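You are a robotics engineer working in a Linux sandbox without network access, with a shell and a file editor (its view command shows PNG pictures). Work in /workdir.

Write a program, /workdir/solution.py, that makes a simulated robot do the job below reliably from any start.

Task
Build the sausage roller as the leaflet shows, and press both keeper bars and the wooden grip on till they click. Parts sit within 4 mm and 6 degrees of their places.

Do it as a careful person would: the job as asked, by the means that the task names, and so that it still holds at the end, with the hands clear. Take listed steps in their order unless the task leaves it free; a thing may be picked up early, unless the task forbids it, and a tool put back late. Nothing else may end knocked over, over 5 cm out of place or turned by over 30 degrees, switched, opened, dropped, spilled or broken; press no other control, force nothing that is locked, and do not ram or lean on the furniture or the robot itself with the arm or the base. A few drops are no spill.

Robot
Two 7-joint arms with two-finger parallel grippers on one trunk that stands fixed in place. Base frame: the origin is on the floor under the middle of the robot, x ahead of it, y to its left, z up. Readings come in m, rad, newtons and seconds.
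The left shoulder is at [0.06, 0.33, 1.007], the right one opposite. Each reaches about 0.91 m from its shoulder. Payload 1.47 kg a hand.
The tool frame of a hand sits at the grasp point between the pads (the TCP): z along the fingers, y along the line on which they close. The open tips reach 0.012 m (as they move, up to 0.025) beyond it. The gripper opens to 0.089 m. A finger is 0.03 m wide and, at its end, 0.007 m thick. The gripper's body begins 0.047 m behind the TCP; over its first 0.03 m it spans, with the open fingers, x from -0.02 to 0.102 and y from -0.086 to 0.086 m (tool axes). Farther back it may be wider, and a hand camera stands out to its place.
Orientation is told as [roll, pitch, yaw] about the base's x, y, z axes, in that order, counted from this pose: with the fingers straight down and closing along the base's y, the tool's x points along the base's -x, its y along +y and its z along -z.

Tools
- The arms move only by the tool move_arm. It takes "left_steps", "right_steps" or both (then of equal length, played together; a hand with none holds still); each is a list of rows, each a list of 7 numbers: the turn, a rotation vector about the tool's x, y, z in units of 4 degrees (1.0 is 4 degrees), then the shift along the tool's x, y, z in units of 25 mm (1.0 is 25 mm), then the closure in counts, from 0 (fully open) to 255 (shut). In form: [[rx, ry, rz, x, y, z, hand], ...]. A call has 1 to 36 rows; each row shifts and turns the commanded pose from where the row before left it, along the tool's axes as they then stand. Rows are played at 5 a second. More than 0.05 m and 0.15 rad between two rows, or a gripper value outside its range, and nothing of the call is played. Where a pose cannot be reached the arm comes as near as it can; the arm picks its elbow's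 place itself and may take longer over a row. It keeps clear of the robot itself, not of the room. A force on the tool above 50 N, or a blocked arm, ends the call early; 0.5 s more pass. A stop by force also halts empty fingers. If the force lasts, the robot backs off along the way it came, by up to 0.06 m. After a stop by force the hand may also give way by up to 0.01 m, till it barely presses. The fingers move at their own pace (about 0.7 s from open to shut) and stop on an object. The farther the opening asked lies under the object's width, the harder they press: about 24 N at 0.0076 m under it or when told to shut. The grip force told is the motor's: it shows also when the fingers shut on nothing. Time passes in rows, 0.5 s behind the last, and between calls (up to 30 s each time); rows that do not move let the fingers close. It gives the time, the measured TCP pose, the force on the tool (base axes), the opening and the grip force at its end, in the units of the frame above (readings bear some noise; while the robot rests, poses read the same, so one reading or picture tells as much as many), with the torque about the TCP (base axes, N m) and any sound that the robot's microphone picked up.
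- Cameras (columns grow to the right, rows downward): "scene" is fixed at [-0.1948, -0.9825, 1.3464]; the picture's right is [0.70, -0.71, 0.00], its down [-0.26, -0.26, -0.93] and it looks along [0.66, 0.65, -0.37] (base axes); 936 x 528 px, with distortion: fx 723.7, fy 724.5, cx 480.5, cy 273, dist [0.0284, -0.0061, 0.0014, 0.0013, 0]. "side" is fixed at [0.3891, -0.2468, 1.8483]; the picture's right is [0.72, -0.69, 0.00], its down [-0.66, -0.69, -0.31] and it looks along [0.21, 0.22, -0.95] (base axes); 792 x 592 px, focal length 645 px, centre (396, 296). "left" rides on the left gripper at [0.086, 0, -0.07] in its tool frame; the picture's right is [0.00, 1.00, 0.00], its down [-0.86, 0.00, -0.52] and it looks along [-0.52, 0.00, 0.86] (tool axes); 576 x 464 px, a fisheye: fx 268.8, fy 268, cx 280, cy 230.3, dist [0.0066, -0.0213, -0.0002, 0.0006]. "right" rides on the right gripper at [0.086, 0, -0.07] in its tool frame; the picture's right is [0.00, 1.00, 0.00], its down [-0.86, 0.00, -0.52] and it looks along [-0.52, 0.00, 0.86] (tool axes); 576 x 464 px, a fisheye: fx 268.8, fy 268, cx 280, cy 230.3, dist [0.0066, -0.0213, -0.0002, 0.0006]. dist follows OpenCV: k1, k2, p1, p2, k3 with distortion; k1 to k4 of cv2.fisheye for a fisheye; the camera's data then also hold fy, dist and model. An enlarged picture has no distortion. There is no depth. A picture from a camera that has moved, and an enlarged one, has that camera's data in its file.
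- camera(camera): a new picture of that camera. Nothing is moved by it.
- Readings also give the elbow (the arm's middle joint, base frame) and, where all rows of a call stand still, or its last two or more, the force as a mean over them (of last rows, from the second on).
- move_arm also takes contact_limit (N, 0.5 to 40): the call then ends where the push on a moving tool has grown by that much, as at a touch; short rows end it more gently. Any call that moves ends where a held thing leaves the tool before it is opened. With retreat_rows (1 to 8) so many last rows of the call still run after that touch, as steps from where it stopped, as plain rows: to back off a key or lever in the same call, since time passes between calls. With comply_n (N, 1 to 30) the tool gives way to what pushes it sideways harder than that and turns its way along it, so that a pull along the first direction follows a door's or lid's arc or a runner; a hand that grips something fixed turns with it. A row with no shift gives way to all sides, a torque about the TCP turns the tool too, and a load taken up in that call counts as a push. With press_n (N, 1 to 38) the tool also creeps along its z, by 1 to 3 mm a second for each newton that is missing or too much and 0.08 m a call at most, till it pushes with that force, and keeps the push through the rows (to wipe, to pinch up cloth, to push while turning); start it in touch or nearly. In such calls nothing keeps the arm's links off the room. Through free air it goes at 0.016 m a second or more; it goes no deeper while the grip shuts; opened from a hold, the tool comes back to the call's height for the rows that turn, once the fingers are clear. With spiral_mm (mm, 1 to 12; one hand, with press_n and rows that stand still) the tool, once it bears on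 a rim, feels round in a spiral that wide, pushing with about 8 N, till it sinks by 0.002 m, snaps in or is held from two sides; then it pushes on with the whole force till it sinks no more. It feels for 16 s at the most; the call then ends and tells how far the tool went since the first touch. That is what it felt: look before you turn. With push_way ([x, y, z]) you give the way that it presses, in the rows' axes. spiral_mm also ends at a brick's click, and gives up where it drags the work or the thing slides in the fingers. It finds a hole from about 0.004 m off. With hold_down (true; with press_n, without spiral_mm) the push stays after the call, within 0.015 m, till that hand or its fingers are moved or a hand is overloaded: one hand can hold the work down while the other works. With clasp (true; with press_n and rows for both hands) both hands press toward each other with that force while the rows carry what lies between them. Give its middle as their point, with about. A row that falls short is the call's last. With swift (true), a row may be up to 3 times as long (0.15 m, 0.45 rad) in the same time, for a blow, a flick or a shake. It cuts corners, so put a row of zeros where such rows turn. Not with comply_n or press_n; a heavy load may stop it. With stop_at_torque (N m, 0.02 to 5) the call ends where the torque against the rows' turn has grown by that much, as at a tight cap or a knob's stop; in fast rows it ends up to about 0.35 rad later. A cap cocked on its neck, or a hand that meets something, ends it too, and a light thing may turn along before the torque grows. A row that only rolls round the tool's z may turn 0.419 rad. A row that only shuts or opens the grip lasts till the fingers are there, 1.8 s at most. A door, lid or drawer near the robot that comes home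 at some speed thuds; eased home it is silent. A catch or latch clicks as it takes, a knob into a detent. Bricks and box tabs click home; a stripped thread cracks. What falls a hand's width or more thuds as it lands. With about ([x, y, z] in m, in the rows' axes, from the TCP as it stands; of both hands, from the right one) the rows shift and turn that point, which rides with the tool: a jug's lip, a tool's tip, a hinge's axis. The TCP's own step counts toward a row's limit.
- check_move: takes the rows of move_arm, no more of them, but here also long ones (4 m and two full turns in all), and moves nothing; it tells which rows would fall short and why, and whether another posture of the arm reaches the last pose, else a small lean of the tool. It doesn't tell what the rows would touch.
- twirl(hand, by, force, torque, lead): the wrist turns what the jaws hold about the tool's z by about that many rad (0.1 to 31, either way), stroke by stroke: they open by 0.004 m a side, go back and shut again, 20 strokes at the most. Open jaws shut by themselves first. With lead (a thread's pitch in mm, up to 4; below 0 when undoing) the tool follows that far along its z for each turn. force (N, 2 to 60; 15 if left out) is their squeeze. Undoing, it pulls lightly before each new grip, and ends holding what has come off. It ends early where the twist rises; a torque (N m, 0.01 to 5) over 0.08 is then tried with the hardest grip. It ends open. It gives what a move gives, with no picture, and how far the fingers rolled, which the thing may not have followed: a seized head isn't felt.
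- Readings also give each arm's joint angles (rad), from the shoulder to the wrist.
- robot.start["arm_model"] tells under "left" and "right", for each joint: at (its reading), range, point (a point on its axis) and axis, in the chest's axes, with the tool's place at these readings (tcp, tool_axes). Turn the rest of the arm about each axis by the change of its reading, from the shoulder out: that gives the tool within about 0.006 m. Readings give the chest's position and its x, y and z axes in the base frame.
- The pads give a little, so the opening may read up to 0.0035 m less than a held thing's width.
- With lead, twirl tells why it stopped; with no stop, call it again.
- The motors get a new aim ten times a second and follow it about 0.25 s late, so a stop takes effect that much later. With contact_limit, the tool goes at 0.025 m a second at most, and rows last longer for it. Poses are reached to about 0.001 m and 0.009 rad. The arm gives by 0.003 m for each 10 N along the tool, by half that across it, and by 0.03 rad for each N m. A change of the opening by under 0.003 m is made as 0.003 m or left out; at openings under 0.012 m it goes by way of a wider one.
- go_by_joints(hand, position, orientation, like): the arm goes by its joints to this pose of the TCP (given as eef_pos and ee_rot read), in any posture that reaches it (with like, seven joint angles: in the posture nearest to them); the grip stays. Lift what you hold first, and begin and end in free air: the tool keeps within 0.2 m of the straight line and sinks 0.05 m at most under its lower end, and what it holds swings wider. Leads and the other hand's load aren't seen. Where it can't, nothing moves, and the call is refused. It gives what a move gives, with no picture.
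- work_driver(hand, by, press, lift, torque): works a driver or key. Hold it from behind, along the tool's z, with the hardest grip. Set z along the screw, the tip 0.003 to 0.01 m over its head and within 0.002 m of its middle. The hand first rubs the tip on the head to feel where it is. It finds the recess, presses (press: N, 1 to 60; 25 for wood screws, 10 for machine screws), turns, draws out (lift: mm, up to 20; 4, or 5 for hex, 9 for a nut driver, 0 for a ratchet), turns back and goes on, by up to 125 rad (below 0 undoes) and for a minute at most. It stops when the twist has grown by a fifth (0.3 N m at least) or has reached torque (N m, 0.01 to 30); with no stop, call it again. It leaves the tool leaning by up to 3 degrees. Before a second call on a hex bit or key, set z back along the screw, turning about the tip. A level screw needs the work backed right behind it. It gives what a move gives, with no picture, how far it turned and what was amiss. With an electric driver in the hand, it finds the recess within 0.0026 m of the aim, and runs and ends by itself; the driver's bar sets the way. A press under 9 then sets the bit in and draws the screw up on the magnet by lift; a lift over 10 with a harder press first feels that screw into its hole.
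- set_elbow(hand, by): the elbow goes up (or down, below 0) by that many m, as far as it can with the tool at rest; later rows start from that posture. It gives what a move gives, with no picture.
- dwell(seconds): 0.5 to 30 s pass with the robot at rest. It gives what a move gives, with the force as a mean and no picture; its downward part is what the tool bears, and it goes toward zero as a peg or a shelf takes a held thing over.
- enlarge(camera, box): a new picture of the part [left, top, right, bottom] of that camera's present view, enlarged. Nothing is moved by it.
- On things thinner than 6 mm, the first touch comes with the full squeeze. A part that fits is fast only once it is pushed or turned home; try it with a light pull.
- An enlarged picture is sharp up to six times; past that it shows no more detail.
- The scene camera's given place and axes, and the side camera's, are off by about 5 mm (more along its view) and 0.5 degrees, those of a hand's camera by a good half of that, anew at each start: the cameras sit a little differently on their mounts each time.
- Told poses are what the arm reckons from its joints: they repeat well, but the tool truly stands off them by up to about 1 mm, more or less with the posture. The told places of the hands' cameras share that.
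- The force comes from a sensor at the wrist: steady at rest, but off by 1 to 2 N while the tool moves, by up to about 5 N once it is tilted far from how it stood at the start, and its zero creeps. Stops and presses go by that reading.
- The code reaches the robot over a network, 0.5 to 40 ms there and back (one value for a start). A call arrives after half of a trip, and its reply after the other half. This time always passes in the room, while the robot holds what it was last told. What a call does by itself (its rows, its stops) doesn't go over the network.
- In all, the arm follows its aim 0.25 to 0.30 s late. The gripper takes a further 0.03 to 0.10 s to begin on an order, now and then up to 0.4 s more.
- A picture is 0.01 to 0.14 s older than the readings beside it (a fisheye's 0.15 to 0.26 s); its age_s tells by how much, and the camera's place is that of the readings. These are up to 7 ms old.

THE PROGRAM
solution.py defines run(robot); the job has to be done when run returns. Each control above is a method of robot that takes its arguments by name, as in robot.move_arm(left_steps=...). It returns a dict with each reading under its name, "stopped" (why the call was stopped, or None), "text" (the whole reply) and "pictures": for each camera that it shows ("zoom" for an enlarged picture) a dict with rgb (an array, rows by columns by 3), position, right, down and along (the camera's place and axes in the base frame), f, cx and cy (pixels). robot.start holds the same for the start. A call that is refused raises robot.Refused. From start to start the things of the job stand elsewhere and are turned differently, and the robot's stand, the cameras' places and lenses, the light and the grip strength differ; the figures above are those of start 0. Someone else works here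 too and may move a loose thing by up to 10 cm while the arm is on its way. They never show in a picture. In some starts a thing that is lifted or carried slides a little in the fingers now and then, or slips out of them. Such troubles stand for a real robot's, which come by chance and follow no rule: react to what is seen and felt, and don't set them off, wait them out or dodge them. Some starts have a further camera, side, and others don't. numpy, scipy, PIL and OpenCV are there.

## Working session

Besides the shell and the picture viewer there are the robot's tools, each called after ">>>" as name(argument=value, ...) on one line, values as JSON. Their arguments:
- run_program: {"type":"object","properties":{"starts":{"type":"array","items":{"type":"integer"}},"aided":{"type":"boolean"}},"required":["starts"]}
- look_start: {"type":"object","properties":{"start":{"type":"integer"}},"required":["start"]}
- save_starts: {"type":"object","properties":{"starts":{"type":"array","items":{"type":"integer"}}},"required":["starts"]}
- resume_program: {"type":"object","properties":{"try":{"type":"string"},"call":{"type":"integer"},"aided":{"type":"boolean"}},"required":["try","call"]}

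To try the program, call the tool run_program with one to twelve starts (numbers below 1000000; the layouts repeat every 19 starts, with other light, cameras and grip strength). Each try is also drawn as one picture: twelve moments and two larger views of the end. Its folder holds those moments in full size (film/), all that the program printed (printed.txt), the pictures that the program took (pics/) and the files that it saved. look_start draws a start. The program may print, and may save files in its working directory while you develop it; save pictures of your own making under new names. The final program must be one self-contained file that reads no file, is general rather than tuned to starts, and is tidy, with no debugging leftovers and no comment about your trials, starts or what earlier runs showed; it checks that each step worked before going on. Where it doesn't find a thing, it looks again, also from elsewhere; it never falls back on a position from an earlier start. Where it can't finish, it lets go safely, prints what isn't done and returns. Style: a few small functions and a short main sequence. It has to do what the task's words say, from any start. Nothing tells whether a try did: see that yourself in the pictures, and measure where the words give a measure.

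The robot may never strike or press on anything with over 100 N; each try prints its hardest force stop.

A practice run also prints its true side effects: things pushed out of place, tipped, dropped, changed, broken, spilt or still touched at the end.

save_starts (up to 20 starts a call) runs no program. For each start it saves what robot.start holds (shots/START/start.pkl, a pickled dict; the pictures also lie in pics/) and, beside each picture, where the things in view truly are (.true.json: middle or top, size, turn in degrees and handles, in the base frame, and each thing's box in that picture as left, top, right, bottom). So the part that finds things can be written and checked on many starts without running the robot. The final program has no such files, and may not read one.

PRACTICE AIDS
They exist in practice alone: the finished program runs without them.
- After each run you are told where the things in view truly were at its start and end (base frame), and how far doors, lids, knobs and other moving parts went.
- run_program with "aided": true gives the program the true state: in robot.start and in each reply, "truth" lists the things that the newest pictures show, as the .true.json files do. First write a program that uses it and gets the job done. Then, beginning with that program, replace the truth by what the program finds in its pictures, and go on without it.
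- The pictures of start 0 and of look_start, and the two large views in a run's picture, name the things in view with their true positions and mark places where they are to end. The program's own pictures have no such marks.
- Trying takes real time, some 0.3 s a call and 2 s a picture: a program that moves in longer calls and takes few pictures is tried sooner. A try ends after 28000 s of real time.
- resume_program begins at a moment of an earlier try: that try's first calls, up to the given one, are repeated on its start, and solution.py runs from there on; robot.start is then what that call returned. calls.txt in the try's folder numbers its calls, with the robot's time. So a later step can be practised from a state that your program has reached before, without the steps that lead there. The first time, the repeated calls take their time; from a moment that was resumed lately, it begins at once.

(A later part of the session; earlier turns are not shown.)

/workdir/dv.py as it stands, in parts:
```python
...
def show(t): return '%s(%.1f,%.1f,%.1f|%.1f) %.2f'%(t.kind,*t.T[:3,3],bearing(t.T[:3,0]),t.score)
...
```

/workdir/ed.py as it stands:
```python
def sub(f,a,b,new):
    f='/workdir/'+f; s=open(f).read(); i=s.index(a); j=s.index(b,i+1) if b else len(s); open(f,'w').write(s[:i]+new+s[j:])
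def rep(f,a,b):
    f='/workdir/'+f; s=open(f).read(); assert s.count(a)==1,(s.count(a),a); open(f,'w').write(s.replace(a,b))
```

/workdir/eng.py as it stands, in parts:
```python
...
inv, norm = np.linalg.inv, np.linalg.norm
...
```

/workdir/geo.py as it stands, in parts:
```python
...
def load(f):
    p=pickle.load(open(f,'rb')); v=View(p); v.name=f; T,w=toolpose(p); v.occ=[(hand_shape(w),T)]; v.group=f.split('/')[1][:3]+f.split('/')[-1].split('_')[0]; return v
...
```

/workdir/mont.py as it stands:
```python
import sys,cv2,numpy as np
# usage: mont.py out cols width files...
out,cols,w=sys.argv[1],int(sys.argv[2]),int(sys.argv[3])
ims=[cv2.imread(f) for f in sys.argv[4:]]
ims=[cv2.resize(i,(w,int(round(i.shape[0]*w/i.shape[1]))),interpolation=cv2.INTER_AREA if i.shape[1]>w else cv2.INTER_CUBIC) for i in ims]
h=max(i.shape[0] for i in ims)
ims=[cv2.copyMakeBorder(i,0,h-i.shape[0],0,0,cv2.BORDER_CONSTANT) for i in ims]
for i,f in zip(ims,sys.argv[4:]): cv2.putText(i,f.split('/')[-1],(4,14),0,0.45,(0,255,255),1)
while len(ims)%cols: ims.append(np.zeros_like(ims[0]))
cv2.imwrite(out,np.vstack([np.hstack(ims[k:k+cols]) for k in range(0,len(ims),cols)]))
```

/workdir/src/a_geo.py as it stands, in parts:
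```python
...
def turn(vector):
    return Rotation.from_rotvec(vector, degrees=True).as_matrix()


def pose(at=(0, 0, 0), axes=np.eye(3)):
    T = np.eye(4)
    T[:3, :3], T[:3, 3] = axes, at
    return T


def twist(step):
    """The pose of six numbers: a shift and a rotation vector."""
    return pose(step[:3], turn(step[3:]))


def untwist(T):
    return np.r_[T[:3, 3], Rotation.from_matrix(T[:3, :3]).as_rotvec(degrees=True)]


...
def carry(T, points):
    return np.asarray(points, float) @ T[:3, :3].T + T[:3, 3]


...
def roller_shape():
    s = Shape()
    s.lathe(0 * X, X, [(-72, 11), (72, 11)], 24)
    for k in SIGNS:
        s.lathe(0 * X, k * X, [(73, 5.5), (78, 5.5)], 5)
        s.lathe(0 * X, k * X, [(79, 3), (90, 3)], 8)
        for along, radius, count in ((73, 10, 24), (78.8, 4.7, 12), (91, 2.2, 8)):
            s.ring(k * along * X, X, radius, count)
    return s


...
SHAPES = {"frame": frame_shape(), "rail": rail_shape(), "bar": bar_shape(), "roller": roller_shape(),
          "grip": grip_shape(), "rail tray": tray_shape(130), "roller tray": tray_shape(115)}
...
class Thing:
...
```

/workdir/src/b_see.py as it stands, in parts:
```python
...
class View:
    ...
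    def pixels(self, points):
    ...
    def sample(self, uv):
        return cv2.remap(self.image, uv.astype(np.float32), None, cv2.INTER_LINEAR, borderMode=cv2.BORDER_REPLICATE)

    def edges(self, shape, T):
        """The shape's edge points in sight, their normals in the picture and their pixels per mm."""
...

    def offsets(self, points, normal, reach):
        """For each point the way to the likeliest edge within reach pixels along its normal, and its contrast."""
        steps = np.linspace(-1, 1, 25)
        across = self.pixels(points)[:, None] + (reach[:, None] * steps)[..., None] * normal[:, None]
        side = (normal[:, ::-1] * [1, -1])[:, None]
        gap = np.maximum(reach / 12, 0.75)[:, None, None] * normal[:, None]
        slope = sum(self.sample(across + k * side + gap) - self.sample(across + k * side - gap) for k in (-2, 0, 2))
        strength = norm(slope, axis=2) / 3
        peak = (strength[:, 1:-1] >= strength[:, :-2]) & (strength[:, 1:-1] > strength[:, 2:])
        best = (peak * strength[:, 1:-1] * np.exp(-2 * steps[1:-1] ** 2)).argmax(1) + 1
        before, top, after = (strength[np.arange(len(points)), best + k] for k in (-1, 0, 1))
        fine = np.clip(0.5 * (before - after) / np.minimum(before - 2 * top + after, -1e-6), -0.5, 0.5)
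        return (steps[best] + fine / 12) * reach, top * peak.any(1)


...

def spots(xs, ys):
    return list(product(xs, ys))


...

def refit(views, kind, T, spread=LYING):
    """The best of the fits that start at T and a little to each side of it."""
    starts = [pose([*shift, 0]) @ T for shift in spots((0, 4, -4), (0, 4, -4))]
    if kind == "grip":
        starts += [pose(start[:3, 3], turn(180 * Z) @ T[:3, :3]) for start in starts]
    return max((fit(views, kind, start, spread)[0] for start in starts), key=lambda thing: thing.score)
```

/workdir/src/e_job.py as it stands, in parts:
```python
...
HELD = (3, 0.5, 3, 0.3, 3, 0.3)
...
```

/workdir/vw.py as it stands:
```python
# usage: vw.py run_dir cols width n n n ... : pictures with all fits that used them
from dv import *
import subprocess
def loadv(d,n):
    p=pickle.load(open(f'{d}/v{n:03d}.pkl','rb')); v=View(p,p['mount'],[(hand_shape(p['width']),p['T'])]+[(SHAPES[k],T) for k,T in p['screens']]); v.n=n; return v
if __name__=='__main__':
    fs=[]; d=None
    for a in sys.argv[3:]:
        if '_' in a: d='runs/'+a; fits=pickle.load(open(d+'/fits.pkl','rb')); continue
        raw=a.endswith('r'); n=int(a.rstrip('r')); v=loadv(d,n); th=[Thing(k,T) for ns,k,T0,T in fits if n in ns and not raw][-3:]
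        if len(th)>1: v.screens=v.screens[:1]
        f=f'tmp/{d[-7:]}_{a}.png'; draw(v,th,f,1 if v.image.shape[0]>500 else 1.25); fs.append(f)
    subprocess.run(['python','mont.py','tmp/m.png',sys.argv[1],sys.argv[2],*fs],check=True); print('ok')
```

```bash
cd /workdir && grep "fit \[" runs/010_start3/log.txt | sed -n 1,24p | cut -c1-150; grep -B8 TROUBLE runs/010_start5/log.txt | cut -c1-200; python vw.py 3 620 010_start3 36 37 47r 010_start16 138 139 110
```

```text
    fit [4] frame (634.2,-4.9,740.0|-0.0,-0.0,4.2) moved [-0.49  0.16 -0.   -0.   -0.   -0.02] 0.77
    fit [4, 6, 8] frame (634.3,-3.5,740.0|0.0,-0.0,4.2) moved [ 0.21  1.39 -0.    0.   -0.    0.05] 0.77
    fit [4, 6, 8] frame (634.3,-3.5,740.0|0.0,-0.0,4.2) moved [ 0.   -0.01 -0.    0.   -0.   -0.02] 0.77
    fit [4, 6, 8] frame (634.3,-3.5,740.0|0.0,-0.0,4.2) moved [-0.    0.02 -0.    0.   -0.    0.02] 0.77
    fit [12] frame (633.0,2.1,740.0|-0.0,-0.0,4.3) moved [-0.87  0.18  0.   -0.   -0.    0.01] 0.79
    fit [12, 14, 16] frame (634.6,-4.3,740.0|-0.0,-0.0,5.2) moved [ 1.16 -6.45  0.   -0.01 -0.    0.91] 0.78
    fit [12, 14, 16] frame (634.6,-4.1,740.0|-0.0,-0.0,5.4) moved [ 0.05  0.13 -0.   -0.   -0.    0.18] 0.78
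    fit [12, 14, 16] frame (634.7,-4.1,740.0|-0.0,-0.0,5.4) moved [ 0.04  0.02 -0.   -0.   -0.    0.03] 0.78
    refit [24, 25] rail (663.5,423.7,763.9|0.0,0.0,3.7) moved [-0.31 -0.03 -0.07  0.    0.04 -0.05] 0.85
    fit [31, 32] rail (715.9,2.9,818.1|0.2,0.3,-84.7) moved [ 0.55 -0.17  0.28  0.07  0.53  0.01] 0.81
    fit [31, 32] frame (635.1,-4.4,740.2|0.0,0.1,5.6) moved [ 0.39 -0.33  0.25  0.05  0.15  0.2 ] 0.44
    fit [36, 37] rail (716.7,5.3,816.7|0.2,3.3,-84.6) moved [-0.19 -0.1   0.48  0.09  0.23 -0.02] 0.80
    fit [36, 37] frame (635.2,-4.8,740.0|0.1,0.2,5.7) moved [ 0.07 -0.4  -0.21  0.07  0.1   0.06] 0.45
    fit [46, 47] rail (717.1,4.6,816.3|-0.2,0.7,-84.7) moved [-0.4  -0.38  2.47  0.18  1.11 -0.19] 0.67
    fit [46, 47] frame (636.2,-4.6,739.8|0.2,0.3,5.7) moved [ 1.03  0.15 -0.2   0.04  0.06  0.02] 0.42
    fit [50, 51] rail (718.0,5.3,814.9|-0.1,3.1,-84.3) moved [-0.2   0.22 -0.28  0.15 -0.17  0.03] 0.67
    fit [50, 51] frame (635.6,-4.7,739.2|0.2,0.5,5.7) moved [-0.62 -0.04 -0.62  0.06  0.15 -0.04] 0.45
    fit [54, 55] rail (717.4,3.0,808.8|-0.5,-3.1,-84.4) moved [ 0.26 -0.21 -1.5   0.3  -2.15 -0.22] 0.63
    fit [54, 55] frame (636.5,-4.2,739.5|0.2,0.5,5.7) moved [0.97 0.39 0.26 0.03 0.06 0.04] 0.43
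    fit [59, 60] rail (719.0,5.2,814.6|-0.4,3.4,-84.3) moved [ 0.19 -0.02 -0.15  0.25  0.15  0.11] 0.63
    fit [59, 60] frame (636.2,-3.9,739.4|0.3,0.6,5.5) moved [-0.24  0.26 -0.04  0.04  0.07 -0.15] 0.42
    fit [67, 68] rail (717.9,5.2,814.7|-0.7,0.1,-84.4) moved [-0.43 -0.05  0.8   0.3  -2.26 -0.08] 0.64
    fit [67, 68] frame (637.2,-3.9,739.2|0.3,0.7,5.6) moved [ 0.93 -0.09 -0.24  0.07  0.12  0.05] 0.41
    fit [74, 75] rail (719.5,5.4,814.6|-0.3,2.2,-84.6) moved [ 0.19 -0.26  0.02  0.2  -0.83 -0.03] 0.67
PICK rail(702.2,389.1,764.0|-0.0,-0.0,3.7) #22
  #23 t71 l n9 (678.2,388.1,824.5|-0.1,20.1,-176.1) w19.5 F[ 0.4  0.3 -0.4]    
    refit [24, 25] rail (701.7,388.9,763.6|0.0,0.0,3.6) moved [-0.45 -0.16 -0.42  0.02  0.04 -0.1 ] 0.89
  #26 t73 l n4 (683.0,388.3,810.8|-0.1,19.9,-176.2) w19.5 F[ 0.7  0.6 -0.2]    
  #27 t76 l n9 (693.7,388.9,781.7|-0.1,19.9,-176.2) w19.5 F[ 0.4  0.7 -0.4] conta6   
  #28 t77 l n2 (693.7,389.0,781.6|-0.1,19.9,-176.6) w3.9 F[ 0.1  0.7 -0.3]    
  #29 t78 l n4 (693.9,388.4,807.3|-0.1,20.0,-176.7) w3.9 F[0.3 0.6 0. ]    
  #30 t82 l n21 (694.8,-39.8,850.8|0.1,20.0,175.6) w0.0 F[ 0.4  0.5 -0.3]  stopped in row 16 (left hand): the held thing left the tool; the commanded pose is now the measured one  
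TROUBLE the left arm did not arrive (stopped in row 16 (left hand): the held thing left the tool; the commanded pose is now the measured one)Traceback (most recent call last):
  File "/workdir/vw.py", line 10, in <module>
    raw=a.endswith('r'); n=int(a.rstrip('r')); v=loadv(d,n); th=[Thing(k,T) for ns,k,T0,T in fits if n in ns and not raw][-3:]
                                                 ~~~~~^^^^^
  File "/workdir/vw.py", line 5, in loadv
    p=pickle.load(open(f'{d}/v{n:03d}.pkl','rb')); v=View(p,p['mount'],[(hand_shape(p['width']),p['T'])]+[(SHAPES[k],T) for k,T in p['screens']]); v.n=n; return v
                  ~~~~^^^^^^^^^^^^^^^^^^^^^^^^^^
FileNotFoundError: [Errno 2] No such file or directory: 'runs/010_start16/v110.pkl'
```

View /workdir/tmp/m.png

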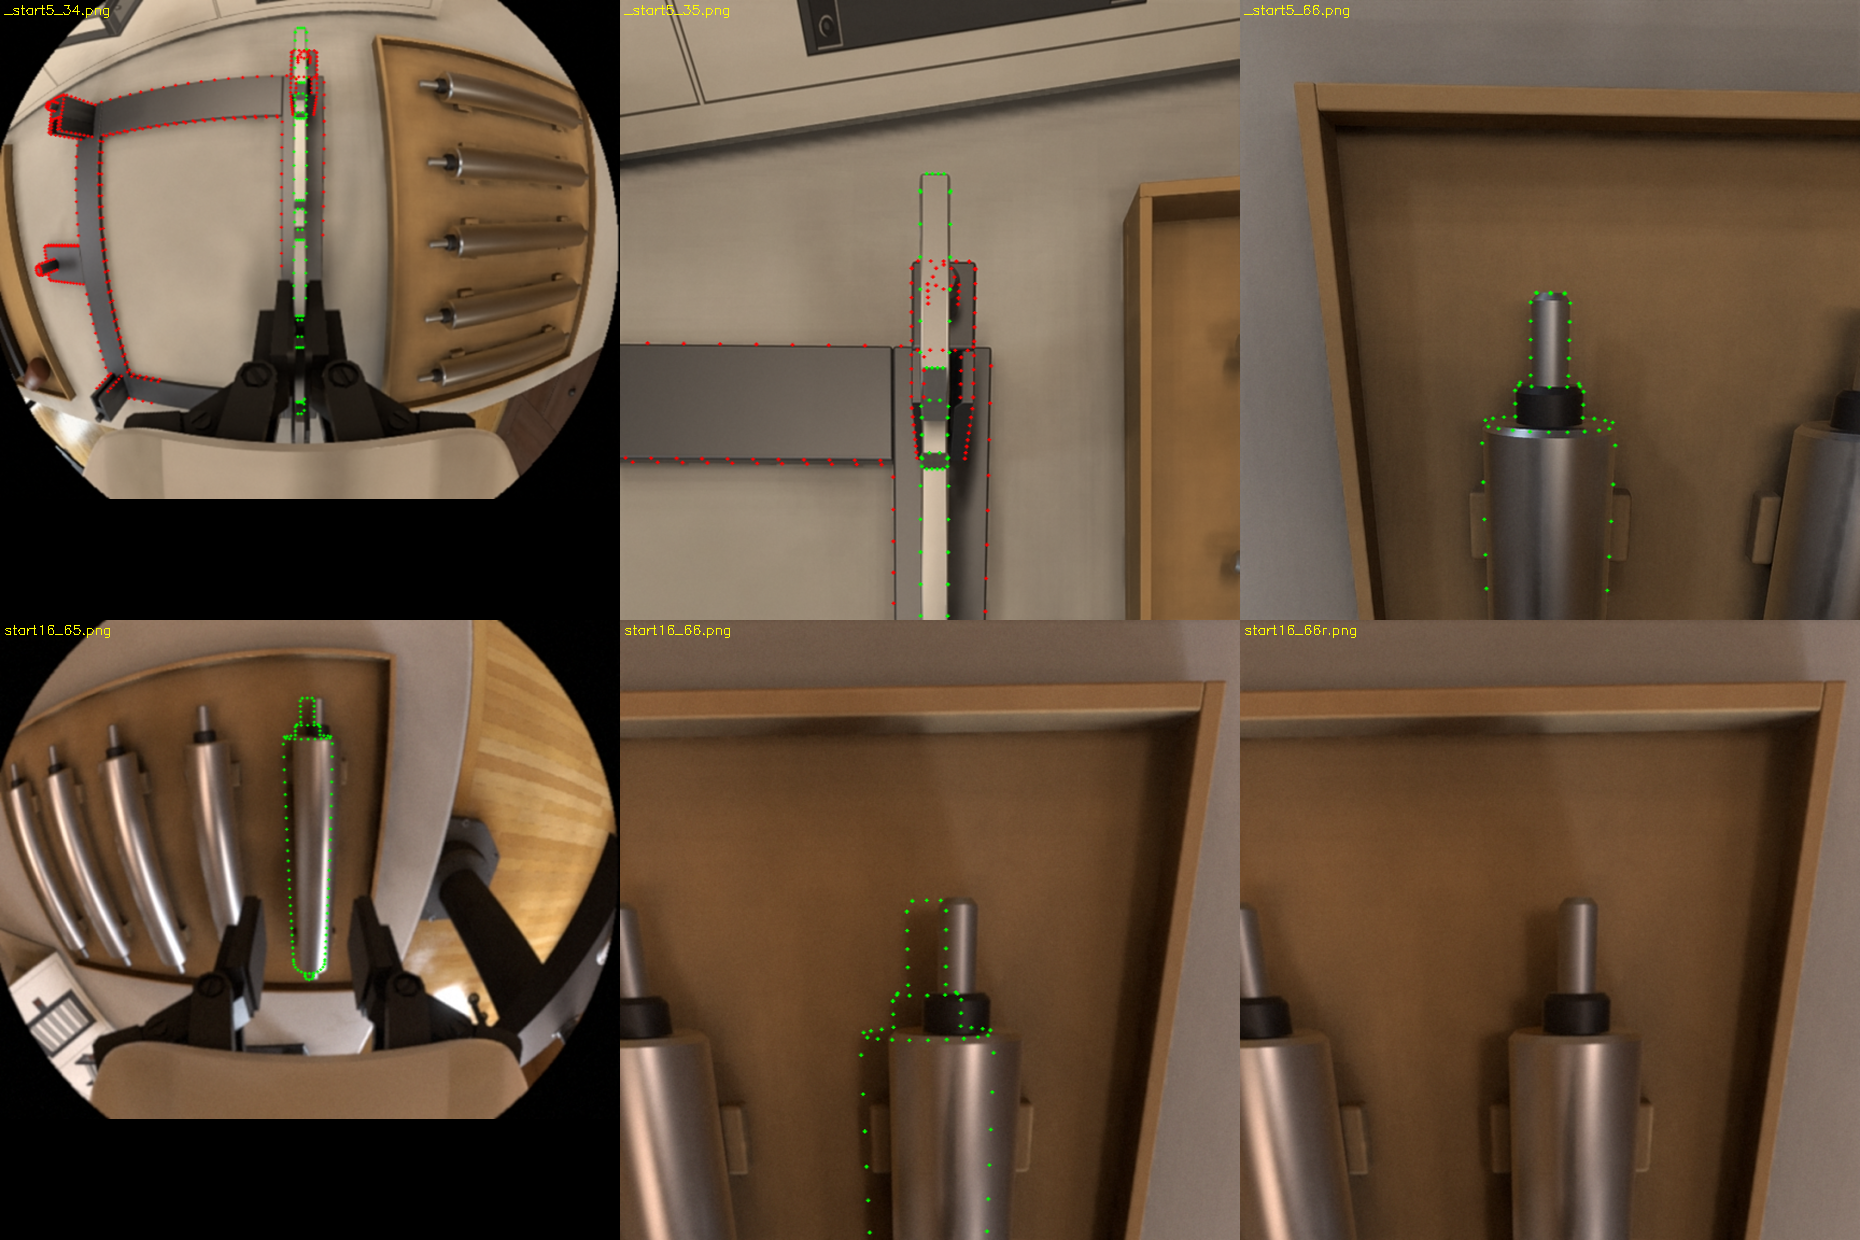

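```bash
cd /workdir
sed -i "s/^if __name__=='__main__':/if __name__=='__main__':\n    import os; os.system('rm -f tmp\/m.png')/" vw.py
python - <<'E'
from ed import *
sub('src/b_see.py','    def offsets(','def spots(','''    def contrasts(self, points, normal, reach, count):
        """For each point the picture's contrast at so many steps along its normal, reach pixels to either side."""
        across = self.pixels(points)[:, None] + np.linspace(-reach, reach, count).T[..., None] * normal[:, None]
        side = (normal[:, ::-1] * [1, -1])[:, None]
        gap = np.maximum(2 * reach / count, 0.75)[:, None, None] * normal[:, None]
        slope = sum(self.sample(across + k * side + gap) - self.sample(across + k * side - gap) for k in (-2, 0, 2))
        contrast = norm(slope, axis=2) / 3
        return contrast, contrast * (contrast >= cv2.dilate(contrast, np.ones((1, 3))))

    def offsets(self, points, normal, reach):
        """For each point the way to the likeliest edge along its normal, and how clear that edge is."""
        contrast, peaks = self.contrasts(points, normal, reach, 25)
        steps, each = np.linspace(-1, 1, 25), np.arange(len(points))
        best = (peaks * np.exp(-2 * steps ** 2))[:, 1:-1].argmax(1) + 1
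        before, top, after = (contrast[each, best + k] for k in (-1, 0, 1))
        way = steps[best] + np.clip((before - after) / np.minimum(before - 2 * top + after, -1e-6), -1, 1) / 24
        return way * reach, (np.minimum(peaks[each, best] / 0.08, 1) * (1 - way ** 2)) ** 2

    def leverage(self, T, points, normal):
        """How far the points move along their normals for each of the six numbers of a twist of T."""
        slopes = ((self.pixels(points + np.eye(3)[:, None]) - self.pixels(points)) * normal).sum(2).T @ T[:3, :3]
        return np.c_[slopes, np.radians(np.cross(carry(inv(T), points), slopes))]


LYING = (3, 3, 0.3, 0.1, 0.1, 2)
GUESSES = np.random.default_rng(0).normal(size=(5000, 6))


def vote(views, shape, T, basis, spread):
    """Of many twists about the basis, the one that lays most of the shape's edges on edges of the pictures."""
    votes = -0.5 * (GUESSES ** 2).sum(1)
    for view in views:
        points, normal, scale = view.edges(shape, T)
        if len(points):
            peaks = view.contrasts(points, normal, 15 * scale, 91)[1]
            evidence = cv2.blur(cv2.dilate(peaks / (peaks + 0.1), np.ones((1, 3))), (3, 1))
            shifts = view.leverage(basis, points, normal) / scale[:, None] @ (GUESSES * spread).T
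            votes += np.take_along_axis(evidence, np.clip(45.5 + 3 * shifts, 0, 90).astype(int), 1).sum(0)
    return GUESSES[votes.argmax()] * spread


def fit(views, kind, T, spread=LYING, axes=np.eye(3), reach=2.5, mount_spread=None):
    """Lay a thing's edges on the pictures' edges, straying from T by about spread along and about the axes.

    Gives the thing, scored by the share of its edges that were found. With mount_spread the camera is taken
    to stray on its mount too, and the views are corrected for that.
    """
    shape, basis, cameras = SHAPES[kind], pose(T[:3, 3], axes), [view.T for view in views]
    x, trust = np.zeros(12), np.r_[spread, mount_spread or 6 * [1e-4]] ** -2.0
    for share in () if mount_spread else (1, 0.3):
        at = basis @ twist(x[:6])
        x[:6] += vote(views, shape, at @ inv(basis) @ T, at, share * np.array(spread))
    for within in np.geomspace(reach, 0.7, 6):
        at = basis @ twist(x[:6])
        normal_matrix, pull, found = np.diag(trust), -trust * x, [np.zeros(5)]
        for view in views:
            points, normal, scale = view.edges(shape, at @ inv(basis) @ T)
            if len(points):
                offset, clear = view.offsets(points, normal, np.maximum(within * scale, 2))
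                rows = np.c_[view.leverage(at, points, normal), -view.leverage(view.T, points, normal)]
                weight = clear / ((0.4 * scale) ** 2 + 1)
                normal_matrix += weight * rows.T @ rows
                pull += weight * offset @ rows
                found.append(clear)
        x += np.linalg.solve(normal_matrix, pull)
        for view, camera in zip(views, cameras):
            view.T = camera @ twist(x[6:])
    return Thing(kind, basis @ twist(x[:6]) @ inv(basis) @ T, np.concatenate(found).mean())


''')
sub('src/b_see.py','def refit(',None,'''def refit(views, kind, T, spread=LYING):
    """A fit of a loose part, which may lie the other way round."""
    starts = [pose(T[:3, 3], turn(yaw * Z) @ T[:3, :3]) for yaw in ((0, 180) if kind == "grip" else (0,))]
    return max((fit(views, kind, start, spread) for start in starts), key=lambda thing: thing.score)


''')
rep('src/a_geo.py','[(-72, 11), (72, 11)], 24)','[(-72, 11), (72, 11)], 12)')
E
cat > t7.py <<'E'
from vw import *
# replay logged fits with the present code
for d in sys.argv[2:]:
    d='runs/'+d
    for ns,k,T0,T in pickle.load(open(d+'/fits.pkl','rb')):
        if k!=sys.argv[1] or ns[0]<20: continue
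        V=[loadv(d,n) for n in ns]; t=time.time()
        held=V[0].data['width']<23 and k!='frame' and T0[2,3]>790 and abs(V[0].data['width']-{'rail':4,'roller':22,'bar':14,'grip':27}[k])<1
        f=fit(V,k,T0,HELD,V[0].data['T'][:3,:3]) if held else fit(V,k,T0,(3,3,.5,.1,.1,1) if k=='frame' else LYING)
        print(d[-7:],ns,'held' if held else '',show(f),untwist(inv(T)@f.T),'%.2fs'%(time.time()-t))
E
python t7.py roller 010_start16 009_start16 009_start5; python t7.py frame 010_start3 | head -8;  python t7.py rail 010_start3 | head -9
```

```text
start16 [66, 67]  roller(561.4,-431.2,755.0|-87.4) 0.61 [-0.01  0.02 -0.02 -0.    0.01 -0.02] 0.10s
start16 [74, 75] held roller(734.7,-45.0,804.6|104.8) 0.68 [-0.53  0.03 -1.19 -0.   -2.95  0.03] 0.04s
start16 [80, 81] held roller(735.0,-45.9,793.5|104.8) 0.71 [-0.63  0.08 -0.11 -0.   -2.31 -0.  ] 0.04s
start16 [85, 86] held roller(736.0,-44.1,794.1|104.0) 0.73 [ 0.04  0.03 -0.6  -0.   -0.24 -0.01] 0.04s
start16 [91, 92]  roller(735.9,-43.7,777.5|104.3) 0.61 [-0.2   0.1   0.71 -0.   -0.47 -0.05] 0.04s
start16 [94, 95]  roller(613.4,-428.8,755.0|-87.3) 0.59 [ 0.   -0.02 -0.03 -0.    0.   -0.  ] 0.10s
start16 [101, 102] held roller(695.4,-52.3,804.4|104.3) 0.71 [ 0.09  0.1  -0.35 -0.   -0.42 -0.06] 0.05s
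start16 [106, 107] held roller(697.4,-54.6,795.0|103.7) 0.70 [-0.    0.06  0.16  0.    0.07 -0.04] 0.04s
start16 [113, 114]  roller(697.0,-56.1,777.5|105.1) 0.52 [-0.83  0.41  1.14 -0.01 -0.34  0.93] 0.05s
start16 [116, 117]  roller(665.2,-425.9,755.0|-87.2) 0.59 [-0.   -0.09 -0.05 -0.    0.    0.04] 0.11s
start16 [123, 124] held roller(658.9,-65.4,804.8|104.6) 0.70 [-0.48  0.18 -0.88 -0.   -2.98 -0.08] 0.05s
start16 [127, 128] held roller(658.7,-64.9,793.4|104.1) 0.69 [ 0.08  0.    0.01 -0.   -0.18 -0.01] 0.05s
start16 [135, 136]  roller(657.9,-63.8,777.2|104.3) 0.61 [ 0.35 -0.05  0.77  0.   -0.54  0.06] 0.05s
start16 [138, 139]  roller(720.2,-422.7,755.0|-85.4) 0.50 [ 0.31  2.    0.01 -0.    0.   -1.44] 0.11s
start16 [65, 66]  roller(560.5,-430.7,754.9|92.7) 0.65 [-0.02  4.    0.04 -0.   -0.04 -0.5 ] 0.10s
_start5 [65, 66]  roller(607.7,-274.6,754.6|-92.3) 0.71 [-0.09 -0.07 -0.05 -0.    0.   -0.03] 0.10s
_start3 [31, 32]  frame(633.8,-3.2,740.9|4.1) 0.73 [-1.19  1.29  0.67  0.06 -0.06 -1.48] 0.18s
_start3 [36, 37]  frame(633.9,-3.4,741.1|4.1) 0.74 [-1.21  1.49  1.06 -0.01 -0.09 -1.56] 0.17s
_start3 [46, 47]  frame(633.4,-3.2,741.1|4.2) 0.75 [-2.69  1.59  1.24  0.03 -0.13 -1.45] 0.16s
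_start3 [50, 51]  frame(633.6,-3.2,741.1|4.3) 0.68 [-1.81  1.69  1.9  -0.01 -0.21 -1.38] 0.17s
_start3 [54, 55]  frame(633.2,-2.9,741.1|4.4) 0.76 [-3.19  1.59  1.6  -0.03 -0.21 -1.28] 0.16s
_start3 [59, 60]  frame(633.0,-3.1,740.7|4.4) 0.68 [-3.2   1.21  1.24 -0.02 -0.24 -1.15] 0.19s
_start3 [67, 68]  frame(633.4,-2.9,740.8|4.4) 0.69 [-3.63  1.43  1.51 -0.11 -0.3  -1.23] 0.21s
_start3 [74, 75]  frame(633.0,-3.0,740.4|4.3) 0.67 [-3.65  1.31  1.42 -0.03 -0.29 -1.09] 0.19s
_start3 [24, 25]  rail(663.5,423.7,763.9|3.7) 0.85 [ 0.  0.  0. -0. -0. -0.] 0.13s
_start3 [31, 32] held rail(715.9,2.9,818.1|-84.7) 0.81 [ 0.  0. -0. -0.  0.  0.] 0.05s
_start3 [36, 37] held rail(716.7,5.3,816.8|-84.6) 0.81 [-0.03 -0.01  0.1   0.    0.03  0.01] 0.05s
_start3 [46, 47] held rail(716.9,6.5,814.5|-84.7) 0.70 [-1.94 -0.03 -1.81  0.05 -2.12  0.03] 0.05s
_start3 [50, 51] held rail(718.1,5.8,818.8|-84.3) 0.70 [-0.72  0.14  3.86 -0.09 -4.13 -0.  ] 0.05s
_start3 [54, 55] held rail(717.1,5.1,807.4|-84.3) 0.70 [-2.13 -0.09 -1.25 -0.03 -3.02  0.06] 0.04s
_start3 [59, 60] held rail(719.1,4.7,816.9|-84.1) 0.83 [ 0.32  0.05  2.25 -0.24 -6.96  0.09] 0.05s
_start3 [67, 68] held rail(718.0,5.1,817.5|-84.3) 0.80 [ 0.12  0.06  2.76 -0.31 -5.   -0.03] 0.05s
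_start3 [74, 75] held rail(719.6,4.3,813.8|-84.5) 0.84 [ 1.15  0.02 -0.68 -0.21 -6.53  0.08] 0.05s
```

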